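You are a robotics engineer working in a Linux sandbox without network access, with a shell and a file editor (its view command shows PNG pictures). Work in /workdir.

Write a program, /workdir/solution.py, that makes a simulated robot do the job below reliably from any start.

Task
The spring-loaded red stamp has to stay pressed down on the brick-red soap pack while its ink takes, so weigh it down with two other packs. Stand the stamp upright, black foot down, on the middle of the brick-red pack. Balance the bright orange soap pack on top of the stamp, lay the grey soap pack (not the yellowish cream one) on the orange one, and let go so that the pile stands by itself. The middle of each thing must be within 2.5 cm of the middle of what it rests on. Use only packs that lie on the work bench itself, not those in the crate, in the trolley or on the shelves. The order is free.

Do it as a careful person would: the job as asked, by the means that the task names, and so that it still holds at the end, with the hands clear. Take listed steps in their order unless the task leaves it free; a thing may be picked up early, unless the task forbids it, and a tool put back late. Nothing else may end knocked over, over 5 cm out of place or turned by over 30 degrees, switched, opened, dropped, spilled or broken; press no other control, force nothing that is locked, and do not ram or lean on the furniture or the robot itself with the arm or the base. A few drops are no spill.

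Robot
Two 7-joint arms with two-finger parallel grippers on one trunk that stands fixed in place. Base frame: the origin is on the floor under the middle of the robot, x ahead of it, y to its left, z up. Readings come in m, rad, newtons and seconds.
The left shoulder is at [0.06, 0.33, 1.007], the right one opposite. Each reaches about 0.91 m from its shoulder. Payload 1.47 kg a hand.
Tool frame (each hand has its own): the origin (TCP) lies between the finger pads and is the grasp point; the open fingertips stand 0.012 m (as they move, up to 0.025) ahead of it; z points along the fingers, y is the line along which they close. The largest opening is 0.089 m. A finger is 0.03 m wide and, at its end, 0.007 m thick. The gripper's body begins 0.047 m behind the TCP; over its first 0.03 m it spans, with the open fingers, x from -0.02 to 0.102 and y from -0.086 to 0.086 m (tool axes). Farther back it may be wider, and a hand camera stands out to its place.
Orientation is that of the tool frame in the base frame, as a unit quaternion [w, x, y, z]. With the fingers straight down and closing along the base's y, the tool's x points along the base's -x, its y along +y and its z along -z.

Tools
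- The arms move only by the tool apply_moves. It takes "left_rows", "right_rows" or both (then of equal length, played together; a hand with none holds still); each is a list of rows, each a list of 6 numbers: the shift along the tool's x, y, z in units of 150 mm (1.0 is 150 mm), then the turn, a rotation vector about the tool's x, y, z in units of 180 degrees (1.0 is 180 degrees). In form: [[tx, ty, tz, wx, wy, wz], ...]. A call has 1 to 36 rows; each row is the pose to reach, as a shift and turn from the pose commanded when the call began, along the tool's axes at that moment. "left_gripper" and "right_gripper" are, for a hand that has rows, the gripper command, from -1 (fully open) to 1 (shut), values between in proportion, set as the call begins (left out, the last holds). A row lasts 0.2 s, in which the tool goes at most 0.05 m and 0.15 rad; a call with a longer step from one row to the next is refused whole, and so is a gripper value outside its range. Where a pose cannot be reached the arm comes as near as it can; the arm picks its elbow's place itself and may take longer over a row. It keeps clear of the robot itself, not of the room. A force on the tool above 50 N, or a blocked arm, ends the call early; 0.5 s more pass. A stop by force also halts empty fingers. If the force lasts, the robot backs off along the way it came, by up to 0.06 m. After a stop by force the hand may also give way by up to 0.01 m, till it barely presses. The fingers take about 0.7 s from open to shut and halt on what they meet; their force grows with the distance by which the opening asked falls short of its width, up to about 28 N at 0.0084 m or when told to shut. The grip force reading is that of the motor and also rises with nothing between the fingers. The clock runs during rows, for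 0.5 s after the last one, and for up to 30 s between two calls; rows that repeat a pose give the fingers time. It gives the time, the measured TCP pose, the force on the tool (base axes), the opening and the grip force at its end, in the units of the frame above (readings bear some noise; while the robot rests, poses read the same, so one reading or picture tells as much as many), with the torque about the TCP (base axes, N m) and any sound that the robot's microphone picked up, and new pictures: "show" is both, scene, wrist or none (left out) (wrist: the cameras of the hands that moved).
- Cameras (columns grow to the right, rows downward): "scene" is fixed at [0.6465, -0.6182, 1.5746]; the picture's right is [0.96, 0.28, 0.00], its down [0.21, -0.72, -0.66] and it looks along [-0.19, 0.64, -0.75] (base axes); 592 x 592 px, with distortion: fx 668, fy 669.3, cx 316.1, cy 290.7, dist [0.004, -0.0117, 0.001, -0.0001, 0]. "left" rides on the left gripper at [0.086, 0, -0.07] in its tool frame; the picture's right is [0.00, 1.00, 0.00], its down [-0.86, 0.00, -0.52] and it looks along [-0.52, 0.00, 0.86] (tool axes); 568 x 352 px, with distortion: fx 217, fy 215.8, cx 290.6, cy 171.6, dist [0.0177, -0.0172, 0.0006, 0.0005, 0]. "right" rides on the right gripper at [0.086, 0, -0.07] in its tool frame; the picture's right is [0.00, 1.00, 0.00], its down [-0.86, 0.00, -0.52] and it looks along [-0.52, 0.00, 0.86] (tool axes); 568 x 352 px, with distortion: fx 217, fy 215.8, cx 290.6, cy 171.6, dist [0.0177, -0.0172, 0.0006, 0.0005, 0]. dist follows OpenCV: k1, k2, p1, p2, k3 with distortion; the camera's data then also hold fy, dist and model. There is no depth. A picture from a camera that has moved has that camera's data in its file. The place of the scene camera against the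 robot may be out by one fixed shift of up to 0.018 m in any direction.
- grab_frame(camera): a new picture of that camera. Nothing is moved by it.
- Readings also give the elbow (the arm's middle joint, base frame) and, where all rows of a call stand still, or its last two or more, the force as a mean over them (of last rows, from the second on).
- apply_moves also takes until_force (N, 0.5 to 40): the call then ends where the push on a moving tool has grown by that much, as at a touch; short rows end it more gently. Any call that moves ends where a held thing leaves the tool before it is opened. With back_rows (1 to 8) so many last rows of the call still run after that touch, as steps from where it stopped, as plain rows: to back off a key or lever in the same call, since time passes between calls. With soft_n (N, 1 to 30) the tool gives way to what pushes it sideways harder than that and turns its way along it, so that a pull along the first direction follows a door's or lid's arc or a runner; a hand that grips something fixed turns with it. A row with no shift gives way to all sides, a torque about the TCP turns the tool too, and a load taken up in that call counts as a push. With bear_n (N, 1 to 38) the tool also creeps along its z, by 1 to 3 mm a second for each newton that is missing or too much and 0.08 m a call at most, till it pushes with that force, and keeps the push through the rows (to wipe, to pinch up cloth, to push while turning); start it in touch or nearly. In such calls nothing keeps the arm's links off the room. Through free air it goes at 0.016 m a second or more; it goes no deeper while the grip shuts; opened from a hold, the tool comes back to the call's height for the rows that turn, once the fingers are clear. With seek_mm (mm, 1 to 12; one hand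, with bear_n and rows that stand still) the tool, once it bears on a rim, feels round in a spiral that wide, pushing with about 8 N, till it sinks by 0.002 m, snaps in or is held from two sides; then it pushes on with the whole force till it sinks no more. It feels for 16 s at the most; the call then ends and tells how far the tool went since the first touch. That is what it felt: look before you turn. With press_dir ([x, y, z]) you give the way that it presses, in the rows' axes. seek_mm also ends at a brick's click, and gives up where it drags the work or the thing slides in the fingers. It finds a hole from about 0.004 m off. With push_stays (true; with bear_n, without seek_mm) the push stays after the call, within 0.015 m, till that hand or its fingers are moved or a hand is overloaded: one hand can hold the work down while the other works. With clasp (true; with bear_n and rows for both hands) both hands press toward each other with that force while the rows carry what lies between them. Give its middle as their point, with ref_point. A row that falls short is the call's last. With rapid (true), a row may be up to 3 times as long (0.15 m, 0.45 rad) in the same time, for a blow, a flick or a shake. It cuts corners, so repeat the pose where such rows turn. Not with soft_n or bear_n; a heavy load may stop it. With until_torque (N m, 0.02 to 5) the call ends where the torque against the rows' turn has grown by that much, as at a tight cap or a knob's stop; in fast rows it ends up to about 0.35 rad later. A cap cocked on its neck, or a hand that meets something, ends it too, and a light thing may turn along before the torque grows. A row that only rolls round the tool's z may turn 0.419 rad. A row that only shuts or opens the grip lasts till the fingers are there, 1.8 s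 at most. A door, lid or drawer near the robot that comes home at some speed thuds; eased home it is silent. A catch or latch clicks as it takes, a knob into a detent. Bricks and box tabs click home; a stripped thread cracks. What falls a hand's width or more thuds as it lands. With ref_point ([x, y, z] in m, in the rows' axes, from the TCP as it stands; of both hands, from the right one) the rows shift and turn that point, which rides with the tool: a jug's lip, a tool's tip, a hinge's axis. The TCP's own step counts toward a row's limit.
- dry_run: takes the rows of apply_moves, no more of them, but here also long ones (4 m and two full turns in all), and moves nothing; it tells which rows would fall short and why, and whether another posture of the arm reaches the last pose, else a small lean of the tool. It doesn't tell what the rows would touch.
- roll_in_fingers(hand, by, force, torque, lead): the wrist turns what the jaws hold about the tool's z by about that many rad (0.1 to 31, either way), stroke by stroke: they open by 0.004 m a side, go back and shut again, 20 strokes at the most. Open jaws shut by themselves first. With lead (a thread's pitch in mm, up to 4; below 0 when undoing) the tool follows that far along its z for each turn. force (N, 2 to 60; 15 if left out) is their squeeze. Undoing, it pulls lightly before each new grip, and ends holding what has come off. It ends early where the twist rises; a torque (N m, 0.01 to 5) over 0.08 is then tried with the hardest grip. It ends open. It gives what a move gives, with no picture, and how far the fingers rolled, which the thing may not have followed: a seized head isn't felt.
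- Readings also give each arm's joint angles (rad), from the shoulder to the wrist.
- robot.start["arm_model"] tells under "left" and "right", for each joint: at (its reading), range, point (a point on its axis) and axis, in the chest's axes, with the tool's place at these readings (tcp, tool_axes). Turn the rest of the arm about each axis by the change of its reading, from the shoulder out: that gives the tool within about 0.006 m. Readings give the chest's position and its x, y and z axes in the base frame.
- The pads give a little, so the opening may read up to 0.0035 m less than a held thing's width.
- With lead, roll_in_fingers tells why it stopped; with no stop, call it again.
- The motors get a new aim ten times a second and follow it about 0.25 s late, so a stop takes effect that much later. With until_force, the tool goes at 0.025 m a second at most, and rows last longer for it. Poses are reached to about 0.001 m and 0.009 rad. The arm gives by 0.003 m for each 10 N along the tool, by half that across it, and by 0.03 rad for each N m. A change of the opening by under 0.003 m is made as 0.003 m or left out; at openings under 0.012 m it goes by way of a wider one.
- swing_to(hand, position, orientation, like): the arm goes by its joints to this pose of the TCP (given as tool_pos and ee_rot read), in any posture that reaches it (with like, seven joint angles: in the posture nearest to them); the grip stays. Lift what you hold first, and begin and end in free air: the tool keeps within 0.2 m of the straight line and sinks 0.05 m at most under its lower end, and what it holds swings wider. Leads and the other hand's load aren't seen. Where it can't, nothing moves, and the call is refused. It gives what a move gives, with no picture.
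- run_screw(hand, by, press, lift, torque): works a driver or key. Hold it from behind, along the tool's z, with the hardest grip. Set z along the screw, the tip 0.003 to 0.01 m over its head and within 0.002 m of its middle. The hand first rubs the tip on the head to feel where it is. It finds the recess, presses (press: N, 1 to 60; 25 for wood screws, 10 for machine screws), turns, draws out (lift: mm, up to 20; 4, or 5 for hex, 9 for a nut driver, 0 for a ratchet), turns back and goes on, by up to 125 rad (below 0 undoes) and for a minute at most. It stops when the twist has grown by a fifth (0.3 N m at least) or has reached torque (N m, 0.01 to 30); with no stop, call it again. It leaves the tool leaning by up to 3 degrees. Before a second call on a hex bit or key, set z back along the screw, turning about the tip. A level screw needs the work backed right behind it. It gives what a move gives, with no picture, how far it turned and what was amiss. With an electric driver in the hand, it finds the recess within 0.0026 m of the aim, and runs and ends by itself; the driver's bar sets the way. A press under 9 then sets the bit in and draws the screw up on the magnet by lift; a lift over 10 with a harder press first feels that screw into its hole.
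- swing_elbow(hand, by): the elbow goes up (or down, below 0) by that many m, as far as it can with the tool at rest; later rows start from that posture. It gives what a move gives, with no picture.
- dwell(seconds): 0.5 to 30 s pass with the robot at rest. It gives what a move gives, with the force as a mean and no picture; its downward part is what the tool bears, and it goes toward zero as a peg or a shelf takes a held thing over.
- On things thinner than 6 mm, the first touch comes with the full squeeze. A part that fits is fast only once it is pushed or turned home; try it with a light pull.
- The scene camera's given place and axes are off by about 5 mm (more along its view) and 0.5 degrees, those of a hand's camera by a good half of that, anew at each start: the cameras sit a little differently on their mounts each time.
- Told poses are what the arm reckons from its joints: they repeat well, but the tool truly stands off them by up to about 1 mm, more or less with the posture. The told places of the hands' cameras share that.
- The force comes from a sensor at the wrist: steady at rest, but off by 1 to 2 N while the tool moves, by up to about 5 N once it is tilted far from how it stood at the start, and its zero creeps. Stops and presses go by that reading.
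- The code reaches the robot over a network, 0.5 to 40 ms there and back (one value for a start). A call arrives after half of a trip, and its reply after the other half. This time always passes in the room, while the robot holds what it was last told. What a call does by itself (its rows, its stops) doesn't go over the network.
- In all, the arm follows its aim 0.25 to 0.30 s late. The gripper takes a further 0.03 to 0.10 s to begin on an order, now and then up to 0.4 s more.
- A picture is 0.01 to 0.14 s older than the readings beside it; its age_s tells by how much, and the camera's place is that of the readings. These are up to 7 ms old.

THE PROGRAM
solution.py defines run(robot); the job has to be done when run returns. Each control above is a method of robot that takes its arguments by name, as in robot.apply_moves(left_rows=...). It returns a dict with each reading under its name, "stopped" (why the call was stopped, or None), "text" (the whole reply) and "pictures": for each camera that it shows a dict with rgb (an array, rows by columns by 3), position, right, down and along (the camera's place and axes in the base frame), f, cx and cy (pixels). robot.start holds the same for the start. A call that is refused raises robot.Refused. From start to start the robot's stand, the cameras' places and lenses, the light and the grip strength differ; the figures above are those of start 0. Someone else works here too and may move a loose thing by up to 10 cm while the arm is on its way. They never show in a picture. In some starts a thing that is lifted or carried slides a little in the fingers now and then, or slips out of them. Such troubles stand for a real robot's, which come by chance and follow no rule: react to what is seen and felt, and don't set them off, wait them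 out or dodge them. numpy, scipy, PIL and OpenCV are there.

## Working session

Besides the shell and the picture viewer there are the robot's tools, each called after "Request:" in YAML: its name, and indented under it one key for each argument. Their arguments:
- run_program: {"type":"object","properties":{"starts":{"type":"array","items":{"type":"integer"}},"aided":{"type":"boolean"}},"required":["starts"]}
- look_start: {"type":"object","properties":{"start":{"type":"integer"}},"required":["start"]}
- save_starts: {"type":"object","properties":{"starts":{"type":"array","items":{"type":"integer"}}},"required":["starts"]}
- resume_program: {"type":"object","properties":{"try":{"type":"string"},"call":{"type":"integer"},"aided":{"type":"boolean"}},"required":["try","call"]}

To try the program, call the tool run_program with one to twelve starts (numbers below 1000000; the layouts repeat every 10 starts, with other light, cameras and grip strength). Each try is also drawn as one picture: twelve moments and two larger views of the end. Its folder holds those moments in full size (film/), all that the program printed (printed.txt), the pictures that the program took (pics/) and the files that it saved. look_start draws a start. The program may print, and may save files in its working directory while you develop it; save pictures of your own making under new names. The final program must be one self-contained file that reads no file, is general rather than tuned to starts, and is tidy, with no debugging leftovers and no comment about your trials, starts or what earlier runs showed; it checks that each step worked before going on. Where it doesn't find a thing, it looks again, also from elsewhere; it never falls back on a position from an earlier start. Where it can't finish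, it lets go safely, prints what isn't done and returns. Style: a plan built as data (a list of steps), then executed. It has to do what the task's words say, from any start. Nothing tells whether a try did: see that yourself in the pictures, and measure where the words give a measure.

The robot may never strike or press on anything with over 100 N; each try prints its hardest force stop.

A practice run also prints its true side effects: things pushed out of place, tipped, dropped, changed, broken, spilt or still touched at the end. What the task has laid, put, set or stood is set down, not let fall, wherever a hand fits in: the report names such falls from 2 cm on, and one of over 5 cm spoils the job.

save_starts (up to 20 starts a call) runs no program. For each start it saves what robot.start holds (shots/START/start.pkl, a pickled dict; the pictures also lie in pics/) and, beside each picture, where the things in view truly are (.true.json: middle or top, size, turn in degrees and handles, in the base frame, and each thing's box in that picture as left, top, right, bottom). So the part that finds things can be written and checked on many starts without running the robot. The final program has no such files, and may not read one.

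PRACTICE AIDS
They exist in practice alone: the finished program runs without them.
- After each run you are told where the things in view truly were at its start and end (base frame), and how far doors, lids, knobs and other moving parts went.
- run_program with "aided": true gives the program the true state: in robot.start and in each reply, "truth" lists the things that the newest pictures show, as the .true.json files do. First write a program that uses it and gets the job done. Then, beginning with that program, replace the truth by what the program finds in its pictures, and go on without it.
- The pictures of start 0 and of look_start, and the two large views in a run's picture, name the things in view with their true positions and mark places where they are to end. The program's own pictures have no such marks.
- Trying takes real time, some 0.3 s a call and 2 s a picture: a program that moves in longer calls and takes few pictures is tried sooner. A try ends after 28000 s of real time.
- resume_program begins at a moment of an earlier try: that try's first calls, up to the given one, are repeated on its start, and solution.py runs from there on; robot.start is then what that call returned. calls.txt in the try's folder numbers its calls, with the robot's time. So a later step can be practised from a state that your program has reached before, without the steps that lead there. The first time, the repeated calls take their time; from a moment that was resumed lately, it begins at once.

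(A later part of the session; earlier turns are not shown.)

```bash
cd /workdir && sed -n 330,800p dev/core.py
```

```text
    def evidence_near(self, part, points):
        u, v = self.project(points).T
        half = np.linalg.norm(self.matrix[0]) * np.median(part.size) / 4 / np.maximum(self.depth(points), 0.1)
        return self.total(part.colour, u - half, u + half, v - half, v + half) / half ** 2

    def evidence(self, part, poses):
        """For each pose, the sum of the pixel weights inside the part's outline."""
        corners = self.project(placed(poses, part_corners(part)))
        rows = corners[..., 1]
        low, high = rows.min(1, keepdims=True), rows.max(1, keepdims=True)
        cuts = np.sort(np.c_[rows, low + (high - low) * np.linspace(0.1, 0.9, 9)], 1)
        middle = (cuts[:, 1:, None] + cuts[:, :-1, None]) / 2
        a, b = corners[:, None, EDGES[:, 0]], corners[:, None, EDGES[:, 1]]
        share = (middle - a[..., 1]) / (b[..., 1] - a[..., 1] + 1e-9)
        crossing = a[..., 0] + share * (b[..., 0] - a[..., 0])
        missed = np.abs(share - 0.5) > 0.5
        left = np.where(missed, 1e5, crossing).min(2)
        right = np.maximum(np.where(missed, -1e5, crossing).max(2), left)
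        return self.total(part.colour, left, right, cuts[:, :-1], cuts[:, 1:]).sum(1)


def score(name, poses, views):
    return sum(view.evidence(part, poses) for view in views for part in KINDS[name].parts)


def refine(name, pose, views, spread, axes=np.eye(3)):
    """The best fit near `pose`; `spread` gives the freedom to shift along and turn about `axes`."""
    def stepped(steps):
        turns = Rotation.from_rotvec(steps[:, 3:] @ axes.T).as_matrix()
        return pose_of(turns @ pose[:3, :3], pose[:3, 3] + steps[:, :3] @ axes.T)

    return stepped(best_step(lambda steps: score(name, stepped(steps), views), spread)[None])[0]


def is_there(name, pose, views, others):
    """Whether the thing's colours fill its outline, as far as nothing else hides it."""
    found = expected = 0
    for view in views:
        hidden = view.hands.copy()
        for other, other_pose in others.items():
            if other != name and difference(other_pose, pose)[0] > 0.03 and \
                    np.linalg.norm(other_pose[:3, 3] - view.place) < np.linalg.norm(pose[:3, 3] - view.place):
                hidden |= view.outline(placed(other_pose, CORNERS * KINDS[other].size))
        for part in KINDS[name].parts:
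            inside = view.outline(placed(pose, part_corners(part))) & ~hidden
            found += (inside & view.masks[part.colour]).sum()
            expected += inside.sum()
            hidden |= inside
    return found > max(0.55 * expected, 80)


def find(name, views, bench):
    """The best fit anywhere in the work area, lying on a face unless a tilt fits clearly better."""
    part = KINDS[name].parts[0]
    spots = WORK_AREA[::2, ::2].reshape(-1, 2)
    points = np.concatenate([np.c_[spots, np.full(len(spots), z)] for z in bench + np.arange(0.0, 0.24, 0.015)])
    points = points[np.argsort(-sum(view.evidence_near(part, points) for view in views))[:20]]

    def best_with(rests, spread):
        turns = (turned(2, np.arange(0, 2 * np.pi, np.pi / 8))[:, None] @ rests).reshape(-1, 1, 3, 3)
        seeds = pose_of(turns, points - part.rise * turns[..., 2]).reshape(-1, 4, 4)
        pose = refine(name, seeds[np.argmax(score(name, seeds, views))], views, spread)
        return refine(name, pose, views, np.array(spread) / 3)

    level, loose = [0.01] * 3 + [0, 0, 0.2], [0.01] * 3 + [0.25] * 3
    fits = [(1.0, best_with(np.eye(3)[None], level))]
    fits += [(0.97, best_with(turned(axis, [angle]), level))
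             for axis, angle in ((0, np.pi / 2), (1, np.pi / 2), (0, np.pi))]
    fits += [(0.95, best_with(turned(axis, angles), loose)) for axis, angles in ((0, [0.5, 1.0]), (1, [0.4, 1.1]))]
    return max(fits, key=lambda fit: fit[0] * score(name, fit[1][None], views)[0])[1]


def track(name, pose, views):
    """The best fit of a thing that lies as before but may have been slid along."""
    shifts = np.mgrid[-0.12:0.121:0.02, -0.12:0.121:0.02, 0:1].reshape(3, -1).T
    seeds = shifted(pose, shifts)
    pose = refine(name, seeds[np.argmax(score(name, seeds, views))], views, [0.008, 0.008, 0, 0, 0, 0.15])
    return refine(name, pose, views, [0.002, 0.002, 0, 0, 0, 0.03])


# -------------------------------------------------------------------------------- the scene

class Scene:
    """Where the things are, and where the bench has been seen to be bare."""

    def __init__(self):
        self.poses = {}
        self.bench = None
        self.bare = np.zeros(WORK_AREA.shape[:2], bool)

    def bench_height(self):
        return USUAL_BENCH_HEIGHT if self.bench is None else self.bench

    def bench_points(self):
        return np.dstack([WORK_AREA, np.full(self.bare.shape, self.bench_height())])

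    def update(self, views):
        fits = {name: find(name, views, self.bench_height()) for name in KINDS}
        self.poses = {name: pose for name, pose in fits.items() if is_there(name, pose, views, fits)}
        if self.bench is None and not self.missing():
            self.bench = np.median([self.bottom(name) for name in KINDS])
        for view in views:
            self.bare |= view.sample(view.bare.astype(float), self.bench_points()) > 0.5

    def missing(self):
        return [name for name in KINDS if name not in self.poses]

    def middle(self):
        return self.poses["brick"][:2, 3] if "brick" in self.poses else WORK_MIDDLE

    def top(self, name):
        if name == BENCH:
            return self.bench_height()
        return self.poses[name][2, 3] + half_height(name, self.poses[name])

    def bottom(self, name):
        return self.poses[name][2, 3] - half_height(name, self.poses[name])

    def holds(self, step):
        """Whether the thing stands upright on its base, and on the middle of it."""
        if step.thing not in self.poses or step.base not in [BENCH, *self.poses]:
            return False
        pose = self.poses[step.thing]
        if pose[2, 2] < np.cos(0.15) or abs(self.bottom(step.thing) - self.top(step.base)) > 0.016:
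            return False
        return step.base == BENCH or np.linalg.norm((pose - self.poses[step.base])[:2, 3]) < CENTRED

    def unfinished(self):
        return list(itertools.dropwhile(self.holds, PILE))

    def strays(self):
        """Things that are neither in the pile nor upright on the bench, the highest first."""
        names = [step.thing for step in self.unfinished()
                 if step.thing in self.poses and not self.holds(Step(step.thing, BENCH))]
        return sorted(names, key=lambda name: -self.poses[name][2, 3])

    def way_out(self, points, direction, margin, but=None):
        ways = [way_out(name, pose, points, direction, margin) for name, pose in self.poses.items() if name != but]
        return np.max(ways + [np.full(points.shape[:-2], -np.inf)], 0)

    def has_room(self, tool, points, but):
        """Whether the hand can come down to this pose without touching the bench or another thing."""
        points = placed(tool, points)
        return points[:, 2].min() > self.top(BENCH) + 0.003 and self.way_out(points, approach(tool), 0.005, but) <= 0

    def free_spots(self, name):
        """A few places on the bench, near the thing, with room for it and for the hand."""
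        points = self.bench_points()
        free = self.bare.copy()
        for other, pose in self.poses.items():
            free |= way_out(other, pose, points[..., None, :], UP, 0.02) > 0
        free = morph(free, cv2.MORPH_CLOSE, 2) & (self.way_out(points[..., None, :], UP, 0.03, name) <= 0)
        room = 0.01 * cv2.distanceTransform(np.pad(free, 1).astype(np.uint8), cv2.DIST_L2, 5)[1:-1, 1:-1]
        spots = WORK_AREA[(room > 0.09) & (np.linalg.norm(WORK_AREA - self.middle(), axis=2) > 0.17)]
        chosen = []
        for spot in sorted(spots, key=lambda spot: np.linalg.norm(spot - self.poses[name][:2, 3]) + spot[0]):
            if len(chosen) < 8 and all(np.linalg.norm(spot - other) > 0.07 for other in chosen):
                chosen.append(spot)
        return np.reshape(chosen, (-1, 2))

    def goals(self, step):
        """Poses in which the thing may be set down, and a cost for each."""
        yaws = np.arange(-np.pi, np.pi, np.pi / 12)
        if step.base == BENCH:
            spots = self.free_spots(step.thing)
            detours = np.linalg.norm(spots - self.poses[step.thing][:2, 3], axis=1)
            askew = wrapped(yaws - bearing("left", self.poses["brick"]) * 0, np.pi)
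            costs = 3 * detours[:, None] + 0.2 * np.abs(askew)
        else:
            spots = self.poses[step.base][None, :2, 3]
            costs = 0.8 * np.abs(wrapped(yaws, np.pi))[None]
            yaws = yaws + yaw_of(self.poses[step.base])
        poses = pose_of(turned(2, yaws), np.c_[spots, np.zeros(len(spots))][:, None]).reshape(-1, 4, 4)
        poses[:, 2, 3] = self.top(step.base) + half_height(step.thing, poses)
        return poses, costs.ravel()


def build_plan(scene):
    """The steps that lead from this scene to the finished pile."""
    return [Step(name, BENCH) for name in scene.strays()] + scene.unfinished()


# ----------------------------------------------------------------------------------- grips

# `tool` is the tool pose in the thing's frame, `depth` how far the TCP lies below the thing's top.
Grip = namedtuple("Grip", "tool width opening depth cost")


def grips(name, pose):
    kind = KINDS[name]
    part = kind.parts[0]
    for (rank, axis), sign in itertools.product(enumerate(kind.grip_axes), (1, -1)):
        closing = sign * pose[:3, axis]
        if abs(closing[2]) > 0.8:
            continue
        width = kind.size[axis]
        up = approach(pose_of(np.tile(closing[:, None], 3), np.zeros(3)))
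        level = np.c_[np.cross(up, closing), closing, -up]
        half = np.abs(up @ pose[:3, :3]) @ part.size / 2
        for lean, share in itertools.product(np.arange(-0.6, 1.2, 0.12), (0.9, 0.5, 0.0)):
            place = pose[:3, 3] + part.rise * pose[:3, 2] + (1 - share) * half * up
            tool = np.linalg.inv(pose) @ pose_of(level @ turned(1, lean), place)
            yield Grip(tool, width, min(width + 0.02, FULL_OPENING), share * half, 0.5 * rank + 2 * (0.9 - share))


def can_grip(scene, name, grip):
    pose = scene.poses[name]
    tool = pose @ grip.tool
    open_hand = placed(tool, hand_points(grip.opening))
    return (way_out(name, pose, open_hand, approach(tool), 0.003) <= 0
            and scene.has_room(tool, hand_points(grip.opening, grip.width), name))


def best_goal(scene, hand, name, held_by, points, goals, costs):
    """The easiest goal for a thing held by the tool pose `held_by` (thing's frame), and its cost."""
    tools = goals @ held_by
    costs = costs + strain(hand, tools)
    for k in np.argsort(costs)[:12]:
        if np.isfinite(costs[k]) and scene.has_room(tools[k], points, name):
            return goals[k], costs[k]
    return None, np.inf


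def ways_to_do(scene, step, variety):
    """Hand, grip and goal for a step, the easiest first; `variety` shuffles the near ties."""
    pose = scene.poses[step.thing]
    goals, costs = scene.goals(step)
    options = []
    for hand, grip in itertools.product(SIDES, grips(step.thing, pose)):
        cost = grip.cost + strain(hand, pose @ grip.tool) + variety * RNG.random()
        if np.isfinite(cost):
            options.append((cost + np.min(costs + strain(hand, goals @ grip.tool), initial=np.inf), hand, grip))
    for cost, hand, grip in sorted(options, key=lambda option: option[0]):
        if np.isfinite(cost) and can_grip(scene, step.thing, grip):
            points = hand_points(grip.opening, grip.width)
            goal, _ = best_goal(scene, hand, step.thing, grip.tool, points, goals, costs)
            if goal is not None:
                yield hand, grip, goal


# --------------------------------------------------------------------------------- the arms

class Arms:
    """The robot's controls, in terms of tool poses."""

    def __init__(self, robot):
        self.robot = robot
        self.reading = dict(robot.start)

    def call(self, control, **arguments):
        try:
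            reply = getattr(self.robot, control)(**arguments)
        except self.robot.Refused as refusal:
            raise Setback(f"the robot refused a move ({refusal})") from refusal
        self.reading.update(reply)
        return reply

    def pose(self, hand):
        w, x, y, z = self.reading[f"{hand}_ee_rot"]
        return pose_of(Rotation.from_quat([x, y, z, w]).as_matrix(), self.reading[f"{hand}_tool_pos"])

    def opening(self, hand):
        return self.reading[f"{hand}_gripper_width"]

    def upward_force(self, hand):
        return self.call("dwell", seconds=0.5)[f"{hand}_ft_force"][2]

    def picture(self, hand):
        return self.call("grab_frame", camera=hand)["pictures"][hand]

    def rows(self, hand, poses):
        local = np.linalg.inv(self.pose(hand)) @ poses
        turns = Rotation.from_matrix(local[:, :3, :3]).as_rotvec()
        return {f"{hand}_rows": np.c_[local[:, :3, 3] / 0.15, turns / np.pi].tolist()}

    def can_reach(self, hand, *poses):
        path = [between(hand, start, end) for start, end in zip((self.pose(hand), *poses), poses)]
        rows = self.rows(hand, np.concatenate([leg[::-8][::-1] for leg in path]))
        return "every row is in reach" in self.call("dry_run", **rows)["text"]

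    def move(self, hand, target, pace=0.03, **options):
        """Go to the pose; tells why the move was stopped, if it was."""
        for _ in range(5):
            path = between(hand, self.pose(hand), target, pace)
            stopped = self.call("apply_moves", **self.rows(hand, path[:ROWS_PER_CALL]), **options)["stopped"]
            if stopped or len(path) <= ROWS_PER_CALL:
                return stopped
        return "the arm doesn't get there"

    def go(self, hand, target, pace=0.03, **options):
        stopped = self.move(hand, target, pace, **options)
        if stopped:
            raise Setback(stopped)
        distance, angle = difference(self.pose(hand), target)
        if distance > 0.01 or angle > 0.08:
            raise Setback(f"the {hand} hand fell short of its aim")

    def set_fingers(self, hand, opening):
        command = float(np.clip(1 - 2 * opening / FULL_OPENING, -1, 1))
        self.call("apply_moves", **{f"{hand}_rows": [[0.0] * 6] * 5, f"{hand}_gripper": command})


# ------------------------------------------------------------------------------- the worker

class Load:
    """A thing in a hand; `tool` is the tool pose in the thing's frame as last seen."""

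    def __init__(self, hand, name, grip):
        self.hand, self.name, self.grip, self.tool = hand, name, grip, grip.tool
        self.weight = 0.0

    def pose(self, tool):
        return tool @ np.linalg.inv(self.tool)


class Worker:
    def __init__(self, robot):
        self.arms = Arms(robot)
        self.scene = Scene()
        self.cameras = {}
        self.load = None
        self.setbacks = 0

    # Looking

    def view(self, hand):
        view, tool = View(self.arms.picture(hand)), self.arms.pose(hand)
        if hand not in self.cameras:
            ahead = self.scene.bench_points()[WORK_AREA[..., 0] > 0.55]
            self.cameras[hand] = view.mount_error(tool, self.arms.opening(hand)), view.bench_colour(ahead)
        mount_error, bench_colour = self.cameras[hand]
        view.place += tool[:3, :3] @ mount_error
        view.classify(bench_colour, [(self.arms.pose(each), self.arms.opening(each)) for each in SIDES])
        return view

    def stand_by(self, hand, height, target, *busy):
        """Wait beside the pile and the `busy` poses, `height` above the bench, looking at `target`."""
        side, (x, y) = SIDES[hand], self.scene.middle()
        aside = max([0.15] + [side * place + 0.29 for place in (y, *[pose[1, 3] for pose in busy])])
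        place = np.array([np.clip(x - 0.18, 0.40, 0.50), side * min(aside, 0.62), self.scene.top(BENCH) + height])
        sight = target - place - 0.11 * UP
        lean = np.arctan2(np.hypot(*sight[:2]), -sight[2]) + CAMERA_TILT - 0.25
        self.travel(hand, pose_of(tool_turn(np.arctan2(sight[1], sight[0]), 0.0, min(lean, 1.4)), place))
        if self.arms.opening(hand) < FULL_OPENING - 0.003:
            self.arms.set_fingers(hand, FULL_OPENING)

    def stand_back(self, hand):
        target = np.r_[self.scene.middle() + [0, 0.12 * SIDES[hand]], self.scene.top(BENCH) + 0.15]
        self.stand_by(hand, 0.30, target)

    def look_down_on(self, hand, place, height):
        """A view from straight above the place, or from as near to that as the arm reaches."""
        for back in np.arange(0.0, 0.3, 0.03):
            tool = pose_of(tool_turn(0.0, 0.0, CAMERA_TILT + 2 * back), place + [-0.05 - back, 0, height])
            if spare_reach(hand, tool) > 0.02:
                break
        self.travel(hand, tool)
        return self.view(hand)

    def survey(self):
        """Find everything; look from more places while something is missing or out of order."""
        for hand in sorted(SIDES, key=lambda hand: SIDES[hand] * self.arms.pose(hand)[1, 3]):
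            self.stand_back(hand)
        views = [self.view(hand) for hand in SIDES]
        self.scene.update(views)
        for ahead, aside in ((0.0, 0.08), (0.0, 0.35), (0.12, 0.2)):
            if not self.scene.missing() and (len(views) > 2 or not self.scene.strays()):
                return
            for hand, side in SIDES.items():
                place = np.r_[self.scene.middle() + [ahead, side * aside], self.scene.top(BENCH)]
                views.append(self.look_down_on(hand, place, 0.30))
                self.stand_back(hand)
            self.scene.update(views)
        if self.scene.missing():
            raise Setback("can't find " + " and ".join(TITLES[name] for name in self.scene.missing()))

    def relocate(self, name, views):
        """Update where a thing is; tells how far it is from where it was thought to be."""
        pose = track(name, self.scene.poses[name], views)
        if not is_there(name, pose, views, self.scene.poses):
            raise Setback(f"{TITLES[name]} is no longer where it was")
        distance, angle = difference(pose, self.scene.poses[name])
        self.scene.poses[name] = pose
        return distance + 0.05 * angle

    def check_load(self, views):
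        """Make sure that the thing is still held, and see how it sits in the fingers."""
        load, tool = self.load, self.arms.pose(self.load.hand)
        if not self.is_holding():
            raise Setback(f"{TITLES[load.name]} is not in the fingers")
        pose = load.pose(tool)
        for spread in (0.012, 0.003):
            pose = refine(load.name, pose, views, [spread, 0, spread, 0, 10 * spread, 0], tool[:3, :3])
        if not is_there(load.name, pose, views, {}):
            raise Setback(f"can't see how {TITLES[load.name]} sits in the fingers")
        load.tool = np.linalg.inv(pose) @ tool
        self.scene.poses[load.name] = pose

    def is_holding(self):
        return self.load is not None and abs(self.arms.opening(self.load.hand) - self.load.grip.width) < 0.007

    # Moving

    def safe_height(self, hand, target):
        """The lowest TCP height at which the hand and its load clear everything on the way."""
        points, carried = hand_points(self.arms.opening(hand)), None
        if self.load and self.load.hand == hand:
            carried = self.load.name
            points = np.r_[points, placed(np.linalg.inv(self.load.tool), thing_points(carried))]
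        start = self.arms.pose(hand)
        path = np.r_[start[None], between(hand, start, target)]
        points = placed(path, points)
        over_things = self.scene.way_out(points, UP, 0.015, carried) - 0.015
        over_clutter = self.scene.top(BENCH) + CLUTTER_HEIGHT - points[..., 2].min(1)
        return np.max(path[:, 2, 3] + np.maximum(over_things, over_clutter)) + CLEARANCE

    def rise(self, hand, height):
        tool = self.arms.pose(hand)
        if height > tool[2, 3] + 0.004:
            self.arms.go(hand, shifted(tool, (height - tool[2, 3]) * UP), pace=0.02)

    def travel(self, hand, target):
        """Up, across and down to the pose."""
        distance, angle = difference(self.arms.pose(hand), target)
        if distance < 0.015 and angle < 0.05:
            return
        height = self.safe_height(hand, target)
        self.rise(hand, height)
        if height > target[2, 3] + 0.004:
            self.arms.go(hand, shifted(target, (height - target[2, 3]) * UP))
        self.arms.go(hand, target)

    # Picking up and setting down

    def pick(self, hand, name, grip):
        def tool(height):
            at_grip = self.scene.poses[name] @ grip.tool
            return shifted(at_grip, height * approach(at_grip))

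        low = grip.depth + 0.038
        self.travel(hand, tool(0.12))
        self.wait_till_still(hand, name)
        self.arms.set_fingers(hand, grip.opening)
        self.arms.go(hand, tool(low), pace=0.02)
        self.wait_till_still(hand, name)
        self.arms.go(hand, tool(low))
        self.arms.go(hand, tool(0.0), pace=0.005, until_force=5)
        empty = self.arms.upward_force(hand)
        self.load = Load(hand, name, grip)
        self.arms.set_fingers(hand, 0.0)
        self.check_load([self.view(hand)])
        self.arms.go(hand, shifted(self.arms.pose(hand), 0.02 * UP), pace=0.005)
        self.load.weight = empty - self.arms.upward_force(hand)

    def wait_till_still(self, hand, name):
        planned = self.scene.poses[name]
        while self.relocate(name, [self.view(hand)]) > 0.004:
            if difference(self.scene.poses[name], planned)[0] > 0.02:
                raise Setback(f"{TITLES[name]} has moved")
            self.arms.call("dwell", seconds=0.5)

    def aim(self, step):
        """The tool pose that sets the load down, given how it sits in the fingers."""
        load = self.load
        points = hand_points(load.grip.opening, load.grip.width)
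        goal, _ = best_goal(self.scene, load.hand, load.name, load.tool, points, *self.scene.goals(step))
        if goal is None:
            raise Setback(f"no way to set {TITLES[load.name]} down as it is held")
        return goal

    def put(self, step):
```

```bash
cd /workdir && cat dev/debug.py dev/build.sh dev/lib.py dev/ed.py dev/cases.py dev/evalfit.py; nproc; free -g
```

```text
# =========================== development wrapper (not part of the final program)
import pickle, sys, time, traceback, builtins
np.set_printoptions(precision=1, suppress=True, linewidth=200)
_NAMES = {'self-inking stamp': 'stamp', 'turmeric soap pack': 'brick', 'sticky herbal soap pack': 'orange', 'dusty rose soap pack': 'grey'}
_f = open('trace.txt', 'w'); _log = []; _truth = {}; _W = []; _n = [0]
def _t(*a):
    builtins.print(f"[{_n[0]} {_W[0].arms.reading['clock'] if _W else 0:.0f}s]", *a, file=_f, flush=True)
def print(*a):
    if str(a[0]).startswith(('Setback', 'Not', 'The')): builtins.print(*a)
    _t('>>>', *a)
def _stack():
    return '/'.join(f.name for f in traceback.extract_stack() if hasattr(Worker, f.name) and f.name not in ('execute', 'view'))
def _err(n, pose):
    if n not in _truth: return ''
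    t = _truth[n]; c = np.array(t['centre']); p = pose[:3, 3] + (0.006 * pose[:3, 2] if n == 'stamp' else 0)
    yaw = np.degrees(wrapped(yaw_of(pose) - np.radians(t['yaw'] - (0 if n == 'stamp' else 90)), np.pi))
    return f"{n} d{(p - c) * 1000} yaw {yaw:.0f} tilt {np.degrees(np.arccos(np.clip(pose[2, 2], -1, 1))):.0f}/{t['tilt']}"
_call = Arms.call
def _call2(self, control, **kw):
    r = _call(self, control, **kw)
    _n[0] += 1
    held = _W[0].load.name if _W[0].load else None
    for t in r.get('truth') or []:
        n = _NAMES.get(t['name'])
        if n:
            if n in _truth and n != held and np.linalg.norm(np.subtract(t['centre'], _truth[n]['centre'])) > 0.004:
                _t('  TRUE', n, _truth[n]['centre'], '->', t['centre'], t['yaw'], t['tilt'])
            _truth[n] = t
    if r.get('stopped') and not 'touch_down' in _stack(): _t('  stopped', _stack(), r['stopped'])
    if control == 'dry_run' and 'every row' not in r['text']: _t('  dry', r['text'][:200])
    if 'sound' in r.get('text', ''): _t('  SOUND', [l for l in r['text'].split('\n') if 'sound' in l])
    if control == 'grab_frame':
        _log.append(dict(n=_n[0], tag=_stack(), held=held, pictures=r['pictures'], truth=dict(_truth), poses=dict(_W[0].scene.poses),
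                         read={k: v for k, v in self.reading.items() if k not in ('pictures', 'truth', 'text')}))
    return r
Arms.call = _call2
def _after(cls, name, report):
    f = getattr(cls, name)
    def g(self, *a, **k):
        t = time.process_time(); r = f(self, *a, **k); report(self, r, time.process_time() - t, *a); return r
    setattr(cls, name, g)
_after(Scene, 'update', lambda s, r, t, v: _t(f'survey {len(v)} {t:.1f}s bench {s.bench}', ' | '.join(_err(n, p) or f'{n} {p[:3,3]*1000} {p[2,2]:.2f}' for n, p in s.poses.items()), 'MISSING' * bool(s.missing()), s.missing() or '', 'strays', s.strays()))
_after(Worker, 'relocate', lambda s, r, t, n, v: _t(f' reloc {_stack()} {r*1000:.1f}', _err(n, s.scene.poses[n])))
def _slide(s):
    d = np.linalg.inv(s.load.grip.tool) @ s.load.tool; d = np.linalg.inv(d)
    g = s.load.grip.tool; m = (np.linalg.inv(s.load.tool) - np.linalg.inv(g))[:3, 3] * 1000
    return f"slide {m} {np.degrees(Rotation.from_matrix(d[:3,:3]).as_rotvec()[1]):.0f}"
_after(Worker, 'check_load', lambda s, r, t, v: _t(f' load {_stack()} {len(v)} {t:.1f}s', _slide(s), _err(s.load.name, s.scene.poses[s.load.name]), 'w', s.arms.opening(s.load.hand)))
_after(Worker, 'choose', lambda s, r, t, step: _t(f'choose {t:.1f}s', step, r and (r[0], np.degrees(tool_angles(r[0], s.scene.poses[step.thing] @ r[1].tool)), r[1][1:])))
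_after(Worker, 'touch_down', lambda s, r, t: _t(' touched', s.load.weight, s.arms.reading[s.load.hand + '_ft_force'], np.degrees(tool_angles(s.load.hand, s.arms.pose(s.load.hand)))))
_after(Worker, '__init__', lambda s, r, t, robot: _W.append(s))
_run = run
def run(robot):
    try:
        _run(robot)
    finally:
        _t('END', {n: (t['centre'], t['tilt']) for n, t in _truth.items()})
        pickle.dump(dict(log=_log, cams=_W[0].cameras), open('log.pkl', 'wb'))
cd /workdir; cat dev/core.py dev/debug.py "$@" > solution.py; python3 -c "import ast;ast.parse(open('solution.py').read())"
import sys, pickle, glob, time, numpy as np, cv2
sys.path.insert(0,'dev')
from core import *
import core
np.set_printoptions(precision=1,suppress=True,linewidth=180)
def toolpose(r,h):
    q=r[h+'_ee_rot']; return pose_of(Rotation.from_quat([*q[1:],q[0]]).as_matrix(),r[h+'_tool_pos'])
def truepose(n,t):
    c=np.array(t['centre']); R=turned(2,np.radians(t['yaw']-(0 if n=='stamp' else 90)))
    return pose_of(R,c-UP*(0.006 if n=='stamp' else 0))
def hands(r): return [(toolpose(r,h),r[h+'_gripper_width']) for h in('left','right')]
def err(a,b,axes=np.eye(3)):
    return np.r_[axes.T@(a[:3,3]-b[:3,3])*1000,np.degrees(axes.T@Rotation.from_matrix(a[:3,:3]@b[:3,:3].T).as_rotvec())]
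def load(run):
    d=pickle.load(open(run+'/log.pkl','rb')); return d['log'],d['cams']
def mkview(e,cams):
    (c,p),=e['pictures'].items()
    v=View(p); v.place+=toolpose(e['read'],c)[:3,:3]@cams[c][0]; v.classify(cams[c][1],hands(e['read'])); v.cam=c; return v
COL={'red':(255,0,0),'brick':(170,80,40),'orange':(255,190,0),'grey':(90,140,255),'black':(0,0,0)}
def draw(v,poses={},label=''):
    im=v.rgb.astype(np.uint8).copy(); m=np.full_like(im,128)
    w=np.diff(np.diff(v.sums['red'],axis=0),axis=1); m[w<-.5]=220; m[v.bare]=255; m[v.hands]=(0,110,0)
    for c in('grey','orange'): m[np.abs(np.diff(np.diff(v.sums[c],axis=0),axis=1)-.3)<.01]=(255,130,255)
    for c,k in list(v.masks.items())[::-1]: m[k&(m[...,1]!=130)|k&(c!='black')]=COL[c]
    for x in(im,m):
        for n,pose in poses.items():
            for part in KINDS[n].parts:
                c=(v.project(placed(pose,part_corners(part)))*16).astype(np.int32)
                cv2.polylines(x,[cv2.convexHull(c)],True,(0,255,255),1,cv2.LINE_AA,4)
    cv2.putText(im,label,(3,14),0,0.5,(255,255,0),1)
    return np.hstack([im,m])
def save(ims,cols=1,scale=1.0):
    ims=list(ims); ims+=[ims[0]*0]*(-len(ims)%cols)
    W=np.vstack([np.hstack(ims[i:i+cols]) for i in range(0,len(ims),cols)])
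    cv2.imwrite('my/m.png',cv2.resize(W[...,::-1],None,fx=scale,fy=scale,interpolation=cv2.INTER_AREA))
if __name__=='__main__':
    log,cams=load(sys.argv[1]); ns=[int(x) for x in sys.argv[2].split(',')]
    es=[min(log,key=lambda e:abs(e['n']-n)) for n in ns]
    nxt=lambda e: next((x for x in log if x['n']>e['n']+(1 if 'survey' in e['tag'] or 'line_up' in e['tag'] else 0)),e)
    save([draw(mkview(e,cams),nxt(e)['poses'] if len(sys.argv)>5 else {},f"{e['n']} {e['tag']}") for e in es],int(sys.argv[3]),float(sys.argv[4]))
import sys,re
def sub(old,new,path='dev/core.py'):
    s=open(path).read(); assert s.count(old)==1,(s.count(old),old); open(path,'w').write(s.replace(old,new))
def func(name,new,path='dev/core.py',indent='    '):
    """replace a def (method if indent) by new text"""
    s=open(path).read()
    m=list(re.finditer(r'^'+indent+r'def '+name+r'\(.*?(?=^\s*?\n(?:'+(indent+r'\S|\n?\S' if indent else r'\n\S')+r')|\Z)',s,re.S|re.M)); assert len(m)==1,(name,len(m))
    open(path,'w').write(s[:m[0].start()]+new.strip('\n')+'\n'*bool(new.strip())+s[m[0].end()+(not new.strip()):])
"""collect (kind of case, thing, [entries], cams) from the logs -> my/cases.pkl"""
import sys; sys.path.insert(0,'dev')
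from lib import *
import sizes
cases=[]
def ok(t): return t['tilt']<=1
for run in sorted(glob.glob('runs/008*')):
    log,cams=load(run); cnt={}
    def add(k,n,es):
        if not ok(es[-1]['truth'][n]): return
        cnt[k,n]=cnt.get((k,n),0)+1
        if cnt[k,n]<=(2 if k in('survey','hover') else 1): cases.append((k,n,es,cams,run))
    for i,e in enumerate(log):
        c=list(e['pictures'])[0]
        if e['n']>112: break
        if e['tag']=='survey' and c=='right':
            for n in KINDS:
                if n=='stamp' and e['truth']['orange']['centre'][2]>0.99: continue
                if n=='orange' and e['truth']['orange']['centre'][2]>0.99: add('survey-pile',n,log[i-1:i+1]); add('survey-pile','brick',log[i-1:i+1]); continue
                add('survey',n,log[i-1:i+1])
        if e['tag']=='look_down_on': add('above','stamp' if e['truth']['stamp']['centre'][2]>0.93 else 'brick',[e])
        if e['tag']=='pick/wait_till_still':
            p=toolpose(e['read'],c)[:3,3]; n=min(KINDS,key=lambda n:np.linalg.norm(np.array(e['truth'][n]['centre'])[:2]-p[:2]))
            add('hover' if p[2]>0.98 else 'near',n,[e])
        if e['tag']=='pick': add('grip',e['held'],[e])
        if e['tag']=='put/line_up' and c=='right': add('held2',e['held'],log[i-1:i+1])
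for run in sorted(glob.glob('runs/00[345]*')):
    log,cams=sizes.load(run); done=set()
    for e in log:
        if e['tag'] in('grey:far','grey:near','grey:grip') and e['tag'] not in done and 'left' in e['pictures'] and 'left' in cams and ok(e['truth']['grey']):
            done.add(e['tag']); cases.append(({'far':'hover'}.get(e['tag'][5:],e['tag'][5:]),'grey',[dict(e,pictures={'left':e['pictures']['left']})],cams,run))
pickle.dump(cases,open('my/cases.pkl','wb')); print(len(cases))
import sys; sys.path.insert(0,'dev')
from lib import *
cases=pickle.load(open('my/cases.pkl','rb'))
def slim(v,n):
    w=View.__new__(View); w.place,w.matrix,w.cam=v.place,v.matrix,v.cam; w.sums={p.colour:v.sums[p.colour].astype(np.float32) for p in KINDS[n].parts}; return w
def prepare(names):
    cache={}; out=[]
    for k,n,es,cams,run in cases:
        if n not in names: continue
        vs=[]
        for e in es:
            if id(e) not in cache:
                if len(cache)>4: cache.clear()
                cache[id(e)]=mkview(e,cams)
            vs.append(slim(cache[id(e)],n))
        e=es[-1]; T=truepose(n,e['truth'][n])
        h=min(SIDES,key=lambda h:np.linalg.norm(toolpose(e['read'],h)[:3,3]-T[:3,3]))
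        out.append((k,n,vs,T,toolpose(e['read'],h)[:3,:3]))
    return out
def report(data):
    R={}
    for k,n,vs,T,ax in data:
        if k in('grip','held2'): f=refine(n,T,vs,[.004,0,.004,0,.06,0],ax); d=err(f,T,ax)
        else: f=refine(n,T,vs,[.004,.004,.004*(k.startswith('survey')),0,0,.05]); d=err(f,T)
        R.setdefault((n,k),[]).append(d)
    for k,l in sorted(R.items()): print(f'{k[0]:7}{k[1]:12}',len(l),'mean',np.mean(l,0),'sd',np.std(l,0))
def fit_sizes(data):
    for n in KINDS:
        l=[d for d in data if d[1]==n]
        for j,part in enumerate(KINDS[n].parts if l else []):
            from scipy.optimize import minimize
            def mk(s): return part._replace(size=tuple(np.array(part.size)+s[:3]/1000),rise=part.rise+s[3]/1000,bevel=abs(part.bevel+s[4]/1000))
            def merit(s): return -sum(v.evidence(mk(s),T[None])[0]*v.depth(T[:3,3])**2 for k,_,vs,T,ax in l for v in vs)
            s=minimize(merit,np.zeros(5),method='Nelder-Mead',options=dict(initial_simplex=np.r_[np.zeros((1,5)),2*np.eye(5)],xatol=.1,fatol=1,maxfev=250)).x
            p=mk(s); print(n,p.colour,np.array(p.size)*1000,round(p.rise*1000,1),round(p.bevel*1000,1))
if __name__=='__main__':
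    data=prepare(sys.argv[2].split(',') if len(sys.argv)>2 else list(KINDS))
    if 's' in sys.argv[1]: fit_sizes(data)
    if 'r' in sys.argv[1]: report(data)
2
               total        used        free      shared  buff/cache   available
Mem:               3           0           2           0           0           3
Swap:              0           0           0
```

```bash
cd /workdir && sed -n 800,909p dev/core.py; cat runs/008_start0/trace.txt | head -70
```

```text
    def put(self, step):
        load, hand = self.load, self.load.hand
        self.rise(hand, self.safe_height(hand, self.aim(step) @ load.tool))
        self.check_load([self.view(hand)])
        goal = self.aim(step)
        self.travel(hand, shifted(goal @ load.tool, CLEARANCE * UP))
        for _ in range(4):
            goal = self.line_up(step, goal)
            self.touch_down()
            self.check_load([self.view(each) for each in SIDES])
            off = self.scene.poses[load.name][:2, 3] - goal[:2, 3]
            if step.base == BENCH or np.linalg.norm(off) < 0.005:
                return self.release()
            self.arms.go(hand, shifted(self.arms.pose(hand), 0.025 * UP), pace=0.005)
        raise Setback(f"can't centre {TITLES[load.name]}")

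    def line_up(self, step, goal):
        """Bring the load to just above its goal, following any slide of it or shift of its base."""
        load, hand = self.load, self.load.hand
        for _ in range(6):
            views = [self.view(each) for each in SIDES]
            self.check_load(views)
            if step.base != BENCH:
                known = self.scene.poses[step.base]
                if self.relocate(step.base, [views[hand == "left"]]) > 0.02:
                    goal = self.aim(step)
                    self.travel(hand, shifted(goal @ load.tool, CLEARANCE * UP))
                    continue
                self.scene.poses[step.base] = known
            target = shifted(goal @ load.tool, 0.012 * UP)
            distance, angle = difference(self.arms.pose(hand), target)
            if distance < 0.003 and angle < 0.06:
                return goal
            self.rise(hand, target[2, 3])
            self.arms.go(hand, target, pace=0.008)
        return goal

    def touch_down(self):
        """Lower the load until what is under it bears its weight."""
        hand = self.load.hand
        borne = self.arms.upward_force(hand) + max(self.load.weight - 0.3, 0.8)
        self.arms.move(hand, shifted(self.arms.pose(hand), -0.03 * UP), pace=0.002, until_force=2.0)
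        for _ in range(16):
            lacking = borne - self.arms.upward_force(hand)
            if not self.is_holding():
                raise Setback(f"{TITLES[self.load.name]} is not in the fingers")
            if lacking <= 0:
                return
            self.arms.move(hand, shifted(self.arms.pose(hand), -(0.002 if lacking > 0.7 else 0.001) * UP))
        raise Setback(f"felt nothing under {TITLES[self.load.name]}")

    def release(self):
        load, self.load = self.load, None
        self.arms.set_fingers(load.hand, load.grip.opening)
        tool = self.arms.pose(load.hand)
        self.arms.go(load.hand, shifted(tool, 0.06 * approach(tool)), pace=0.008)

    # Steps

    def choose(self, step):
        variety = 0.05 * min(self.setbacks, 10)
        for hand, grip, goal in itertools.islice(ways_to_do(self.scene, step, variety), 10):
            start, end = self.scene.poses[step.thing] @ grip.tool, goal @ grip.tool
            self.stand_by(OTHER[hand], 0.25, goal[:3, 3], start, end)
            if self.arms.can_reach(hand, shifted(start, 0.12 * UP), start, shifted(end, 0.08 * UP), end):
                return hand, grip
        raise Setback(f"no way to take {TITLES[step.thing]}")

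    def execute(self, step):
        hand, grip = self.choose(step)
        if step.base != BENCH:
            view = self.look_down_on(hand, np.r_[self.scene.poses[step.base][:2, 3], self.scene.top(step.base)], 0.12)
            self.relocate(step.base, [view])
        self.pick(hand, step.thing, grip)
        self.put(step)
        self.survey()
        if not self.scene.holds(step):
            raise Setback(f"{TITLES[step.thing]} didn't stay on {TITLES[step.base]}")

    def let_go(self):
        """Leave both hands empty, setting down whatever is still held."""
        if self.is_holding():
            try:
                self.put(Step(self.load.name, BENCH))
            except Setback:
                if self.is_holding():
                    hand = self.load.hand
                    self.arms.move(hand, shifted(self.arms.pose(hand), -0.25 * UP), pace=0.005, until_force=4)
        if self.load:
            self.release()


def run(robot):
    worker = Worker(robot)
    while worker.setbacks < MAX_SETBACKS:
        try:
            worker.let_go()
            worker.survey()
            for step in build_plan(worker.scene):
                print(f"Setting {TITLES[step.thing]} on {TITLES[step.base]}.")
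                worker.execute(step)
            if not worker.scene.unfinished():
                print("The pile stands.")
                return
            raise Setback("the pile is out of true")
        except Setback as setback:
            print(f"Setback: {setback}.")
            worker.setbacks += 1
    for step in worker.scene.unfinished():
        print(f"Not done: {TITLES[step.thing]} is not on {TITLES[step.base]}.")
[6 13s] survey 2 2.3s bench 0.8532175358118173 brick d[2.1 2.  3.6] yaw 1 tilt 0/0 | orange d[1.6 1.1 2.6] yaw 1 tilt 0/0 | grey d[1.6 0.7 5.7] yaw 1 tilt 0/0 | stamp d[-0.9  1.3  2.9] yaw 0 tilt 0/0   strays []
[6 13s] >>> Setting the stamp on the brick-red pack.
[8 18s] choose 0.1s Step(thing='stamp', base='brick') ('right', array([90.2,  0. , 20.6]), (0.036, 0.055999999999999994, np.float64(0.0162), 0.0))
[10 21s]  reloc  1.8 brick d[1.6 0.3 3.6] yaw 0 tilt 0/0
[12 25s]  reloc pick/wait_till_still 1.4 stamp d[0.  1.6 2.9] yaw -0 tilt 0/0
[15 29s]  reloc pick/wait_till_still 0.3 stamp d[0.  1.8 2.9] yaw -0 tilt 0/0
[20 36s]  load pick 1 0.1s slide [-3.5  0.   3.5] 4 stamp d[ 0.2 -1.  -2. ] yaw 0 tilt 4/0 w 0.036
[24 40s]  load put 1 0.1s slide [-3.5  0.   3.7] 4 stamp d[-0.2 -1.2 -2.5] yaw 0 tilt 4/0 w 0.036
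[28 46s]  load put/line_up 2 0.2s slide [-1.6  0.   3. ] 2 stamp d[ 0.5  0.2 -1.4] yaw 0 tilt 2/4 w 0.036
[28 46s]  reloc put/line_up 3.8 brick d[2.7 1.6 3.6] yaw 3 tilt 0/0
[31 47s]  load put/line_up 2 0.1s slide [-1.8  0.   3.2] 0 stamp d[ 0.7  0.  -1.4] yaw -0 tilt 1/2 w 0.036
[31 47s]  reloc put/line_up 3.2 brick d[2.8 2.8 3.6] yaw 1 tilt 0/0
[34 52s]  touched 0.4 [0.0, -0.6, 0.7] [ 0.7  0.5 19.1]
[36 52s]  load put 2 0.1s slide [-2.2  0.   3.2] 0 stamp d[ 0.7 -0.1 -1.6] yaw -0 tilt 1/2 w 0.036
[44 64s] survey 2 1.9s bench 0.8532175358118173 brick d[2.2 1.8 3.8] yaw 1 tilt 0/0 | orange d[1.7 1.5 3.8] yaw 0 tilt 0/0 | grey d[0.3 0.2 8.1] yaw 1 tilt 0/0 | stamp d[0.  1.2 2.1] yaw -0 tilt 0/0   strays []
[44 64s] >>> Setting the orange pack on the stamp.
[46 68s] choose 0.0s Step(thing='orange', base='stamp') ('right', array([ 0.3, -0. , 20.6]), (0.076, 0.0888, np.float64(0.0243), 0.0))
[48 71s]  reloc  1.5 stamp d[0.8 0.7 2.1] yaw -1 tilt 0/0
[51 74s]  reloc pick/wait_till_still 1.6 orange d[2.6 0.6 3.8] yaw 1 tilt 0/0
[54 77s]  reloc pick/wait_till_still 1.2 orange d[1.7 0.7 3.8] yaw 0 tilt 0/0
[59 84s]  load pick 1 0.0s slide [-1.7 -0.   2.7] -2 orange d[ 1.1 -0.1  0.6] yaw -0 tilt 2/0 w 0.076
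[63 89s]  load put 1 0.0s slide [-1.6 -0.   2.9] -2 orange d[ 0.6 -0.3  0.9] yaw 0 tilt 2/0 w 0.076
[66 91s]  load put/line_up 2 0.1s slide [-1.6 -0.   3.7] -0 orange d[ 0.7 -0.8 -0. ] yaw 0 tilt 1/2 w 0.076
[66 91s]  reloc put/line_up 6.3 stamp d[0.6 2.5 2.1] yaw -6 tilt 0/0
[69 93s]  load put/line_up 2 0.1s slide [-1.7 -0.   3.7] -1 orange d[0.9 0.1 0.1] yaw -0 tilt 0/0 w 0.076
[69 93s]  reloc put/line_up 27.1 stamp d[-3.2  5.4  2.1] yaw 23 tilt 0/0
[73 95s]  load put/line_up 2 0.1s slide [-1.7 -0.   3.9] -0 orange d[ 1.2  0.1 -1.1] yaw 0 tilt 1/1 w 0.076
[73 95s]  reloc put/line_up 31.3 stamp d[1.  2.2 2.1] yaw -7 tilt 0/0
[76 98s]  load put/line_up 2 0.1s slide [-1.7 -0.   3. ] -1 orange d[0.7 0.1 0.8] yaw -0 tilt 1/0 w 0.076
[76 98s]  reloc put/line_up 0.3 stamp d[0.8 2.3 2.1] yaw -7 tilt 0/0
[79 99s]  load put/line_up 2 0.1s slide [-1.6 -0.   3.1] -1 orange d[0.8 0.  0. ] yaw 0 tilt 0/1 w 0.076
[79 99s]  reloc put/line_up 16.7 stamp d[-2.6  8.4  2.1] yaw -18 tilt 0/0
[96 116s]  touched 5.1 [0.6, 0.0, 0.7] [-5.8 -0.1 21.2]
[98 116s]  load put 2 0.1s slide [-1.8 -0.   3.4] -1 orange d[1.1 0.2 0.2] yaw 0 tilt 0/1 w 0.076
[105 126s] survey 2 2.3s bench 0.8532175358118173 brick d[3.3 2.  3.2] yaw 1 tilt 0/0 | orange d[1.  1.  3.1] yaw 0 tilt 0/0 | grey d[0.5 0.3 7.6] yaw 0 tilt 0/0 MISSING ['stamp'] strays ['orange']
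[111 140s] survey 4 5.0s bench 0.8532175358118173 brick d[2.4 0.9 2.2] yaw -0 tilt 0/0 | orange d[ 1.2 -0.3  2.2] yaw 1 tilt 0/0 | grey d[ 2.2 -0.2  5.4] yaw -0 tilt 0/0 MISSING ['stamp'] strays ['orange']
[117 156s] survey 6 6.8s bench 0.8532175358118173 brick d[2.1 0.6 1.3] yaw 0 tilt 0/0 | orange d[1.3 0.  2.2] yaw 1 tilt 0/0 | grey d[2.1 1.1 4.5] yaw 0 tilt 0/0 MISSING ['stamp'] strays ['orange']
[123 174s] survey 8 8.9s bench 0.8532175358118173 brick d[2.1 0.5 1. ] yaw 0 tilt 0/0 | orange d[ 1.3 -0.4  0.6] yaw 2 tilt 0/0 | grey d[2.5 1.2 4.5] yaw 0 tilt 0/0 | stamp d[ 302.  -308.1   67.8] yaw -81 tilt 0/0   strays ['stamp', 'orange']
[123 174s] >>> Setback: the orange pack didn't stay on the stamp.
[125 174s] survey 2 2.5s bench 0.8532175358118173 brick d[2.8 2.  2.7] yaw 1 tilt 0/0 | orange d[0.9 0.5 2.9] yaw 0 tilt 0/0 | grey d[1.  0.3 7.4] yaw 0 tilt 0/0 MISSING ['stamp'] strays ['orange']
[131 197s] survey 4 4.0s bench 0.8532175358118173 brick d[2.3 1.6 2. ] yaw -0 tilt 0/0 | orange d[ 0.7 -0.1  2.2] yaw 2 tilt 0/0 | grey d[ 1.8 -0.2  5.7] yaw -0 tilt 0/0 MISSING ['stamp'] strays ['orange']
[137 212s] survey 6 8.9s bench 0.8532175358118173 brick d[2.2 1.4 2.1] yaw 0 tilt 0/0 | orange d[0.9 0.1 2. ] yaw 2 tilt 0/0 | grey d[1.6 0.8 4.8] yaw 0 tilt 0/0 MISSING ['stamp'] strays ['orange']
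[143 232s] survey 8 10.9s bench 0.8532175358118173 brick d[2.3 1.5 0.9] yaw 0 tilt 0/0 | orange d[ 1.1 -0.   0.8] yaw 2 tilt 0/0 | grey d[1.9 1.1 4.3] yaw 0 tilt 0/0 | stamp d[ 315.8 -304.2   63.6] yaw -85 tilt 68/0   strays ['stamp', 'orange']
[143 232s] >>> Setting the stamp on the bench.
[143 232s] >>> Setback: no way to take the stamp.
[145 232s] survey 2 2.9s bench 0.8532175358118173 brick d[2.9 1.9 2.5] yaw 1 tilt 0/0 | orange d[1.6 0.8 2.7] yaw 1 tilt 0/0 | grey d[0.3 0.5 7.6] yaw 1 tilt 0/0 MISSING ['stamp'] strays ['orange']
[151 258s] survey 4 4.6s bench 0.8532175358118173 brick d[1.9 1.2 2.2] yaw -0 tilt 0/0 | orange d[ 1.1 -0.2  2. ] yaw 2 tilt 0/0 | grey d[1.6 0.  5. ] yaw 0 tilt 0/0 MISSING ['stamp'] strays ['orange']
[157 273s] survey 6 8.2s bench 0.8532175358118173 brick d[2.3 1.5 1.6] yaw 1 tilt 0/0 | orange d[1.1 0.  1.9] yaw 2 tilt 0/0 | grey d[1.7 0.5 4.8] yaw 1 tilt 0/0 MISSING ['stamp'] strays ['orange']
[163 293s] survey 8 9.7s bench 0.8532175358118173 brick d[2.3 1.5 1.2] yaw 1 tilt 0/0 | orange d[1.3 0.  1. ] yaw 2 tilt 0/0 | grey d[1.8 0.7 4.6] yaw 0 tilt 0/0 | stamp d[ 313.3 -302.1   64.5] yaw 79 tilt 90/0   strays ['stamp', 'orange']
[163 293s] >>> Setting the stamp on the bench.
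[163 293s] >>> Setback: no way to take the stamp.
[165 293s] survey 2 3.8s bench 0.8532175358118173 brick d[3.  2.2 2.8] yaw 0 tilt 0/0 | orange d[1.1 0.9 3. ] yaw 1 tilt 0/0 | grey d[0.4 0.  7.5] yaw -0 tilt 0/0 MISSING ['stamp'] strays ['orange']
[171 318s] survey 4 6.1s bench 0.8532175358118173 brick d[2.2 1.4 1.9] yaw -0 tilt 0/0 | orange d[1.2 0.  2. ] yaw 1 tilt 0/0 | grey d[ 1.9 -0.2  5.4] yaw 0 tilt 0/0 MISSING ['stamp'] strays ['orange']
[177 335s] survey 6 8.8s bench 0.8532175358118173 brick d[1.7 1.5 1.9] yaw 0 tilt 0/0 | orange d[1.2 0.1 2.1] yaw 1 tilt 0/0 | grey d[2.  1.  4.6] yaw 0 tilt 0/0 MISSING ['stamp'] strays ['orange']
[183 355s] survey 8 8.8s bench 0.8532175358118173 brick d[1.8 1.5 1. ] yaw 0 tilt 0/0 | orange d[1.3 0.  0.6] yaw 2 tilt 0/0 | grey d[2.1 1.1 4.4] yaw 0 tilt 0/0 | stamp d[ 317.8 -308.5   65.7] yaw -79 tilt 47/0   strays ['stamp', 'orange']
[183 355s] >>> Setting the stamp on the bench.
[183 355s] >>> Setback: no way to take the stamp.
[185 355s] survey 2 2.8s bench 0.8532175358118173 brick d[3.  2.3 2.2] yaw 1 tilt 0/0 | orange d[0.5 1.2 2.6] yaw 0 tilt 0/0 | grey d[0.8 0.6 7.3] yaw 1 tilt 0/0 MISSING ['stamp'] strays ['orange']
[191 378s] survey 4 6.1s bench 0.8532175358118173 brick d[2.5 1.3 1.8] yaw -1 tilt 0/0 | orange d[ 1.  -0.2  2.1] yaw 2 tilt 0/0 | grey d[ 1.6 -0.1  5.8] yaw 0 tilt 0/0 MISSING ['stamp'] strays ['orange']
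[197 395s] survey 6 8.8s bench 0.8532175358118173 brick d[1.8 1.4 1.1] yaw 1 tilt 0/0 | orange d[1.1 0.1 1.9] yaw 2 tilt 0/0 | grey d[1.8 0.9 4.7] yaw 0 tilt 0/0 MISSING ['stamp'] strays ['orange']
[203 416s] survey 8 10.9s bench 0.8532175358118173 brick d[1.9 1.5 0.4] yaw 1 tilt 0/0 | orange d[ 1.3 -0.1  0.9] yaw 2 tilt 0/0 | grey d[2.1 1.  4.5] yaw 0 tilt 0/0 | stamp d[ 315.  -307.1   66.3] yaw -80 tilt 49/0   strays ['stamp', 'orange']
[203 416s] >>> Setting the stamp on the bench.
[203 416s] >>> Setback: no way to take the stamp.
[203 416s] >>> Not done: the stamp is not on the brick-red pack.
[203 416s] >>> Not done: the orange pack is not on the stamp.
[203 416s] >>> Not done: the grey pack is not on the orange pack.
[203 416s] END {'stamp': ([0.62, -0.1, 0.942], 0), 'brick': ([0.62, -0.1, 0.878], 0), 'orange': ([0.621, -0.098, 1.002], 0), 'grey': ([0.64, 0.2, 0.879], 0)}
```

View /workdir/start0/pics/000_scene.png

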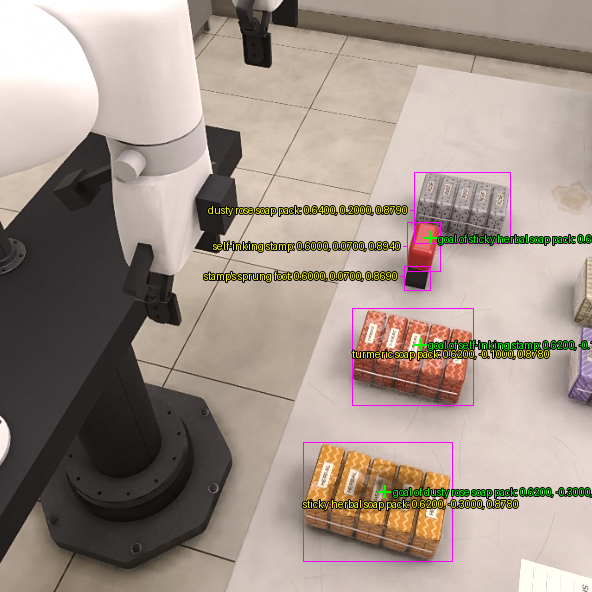

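```bash
cd /workdir && python3 dev/lib.py runs/008_start0 104,105,97,98 1 0.9 fits
```

```text
(no output)
```

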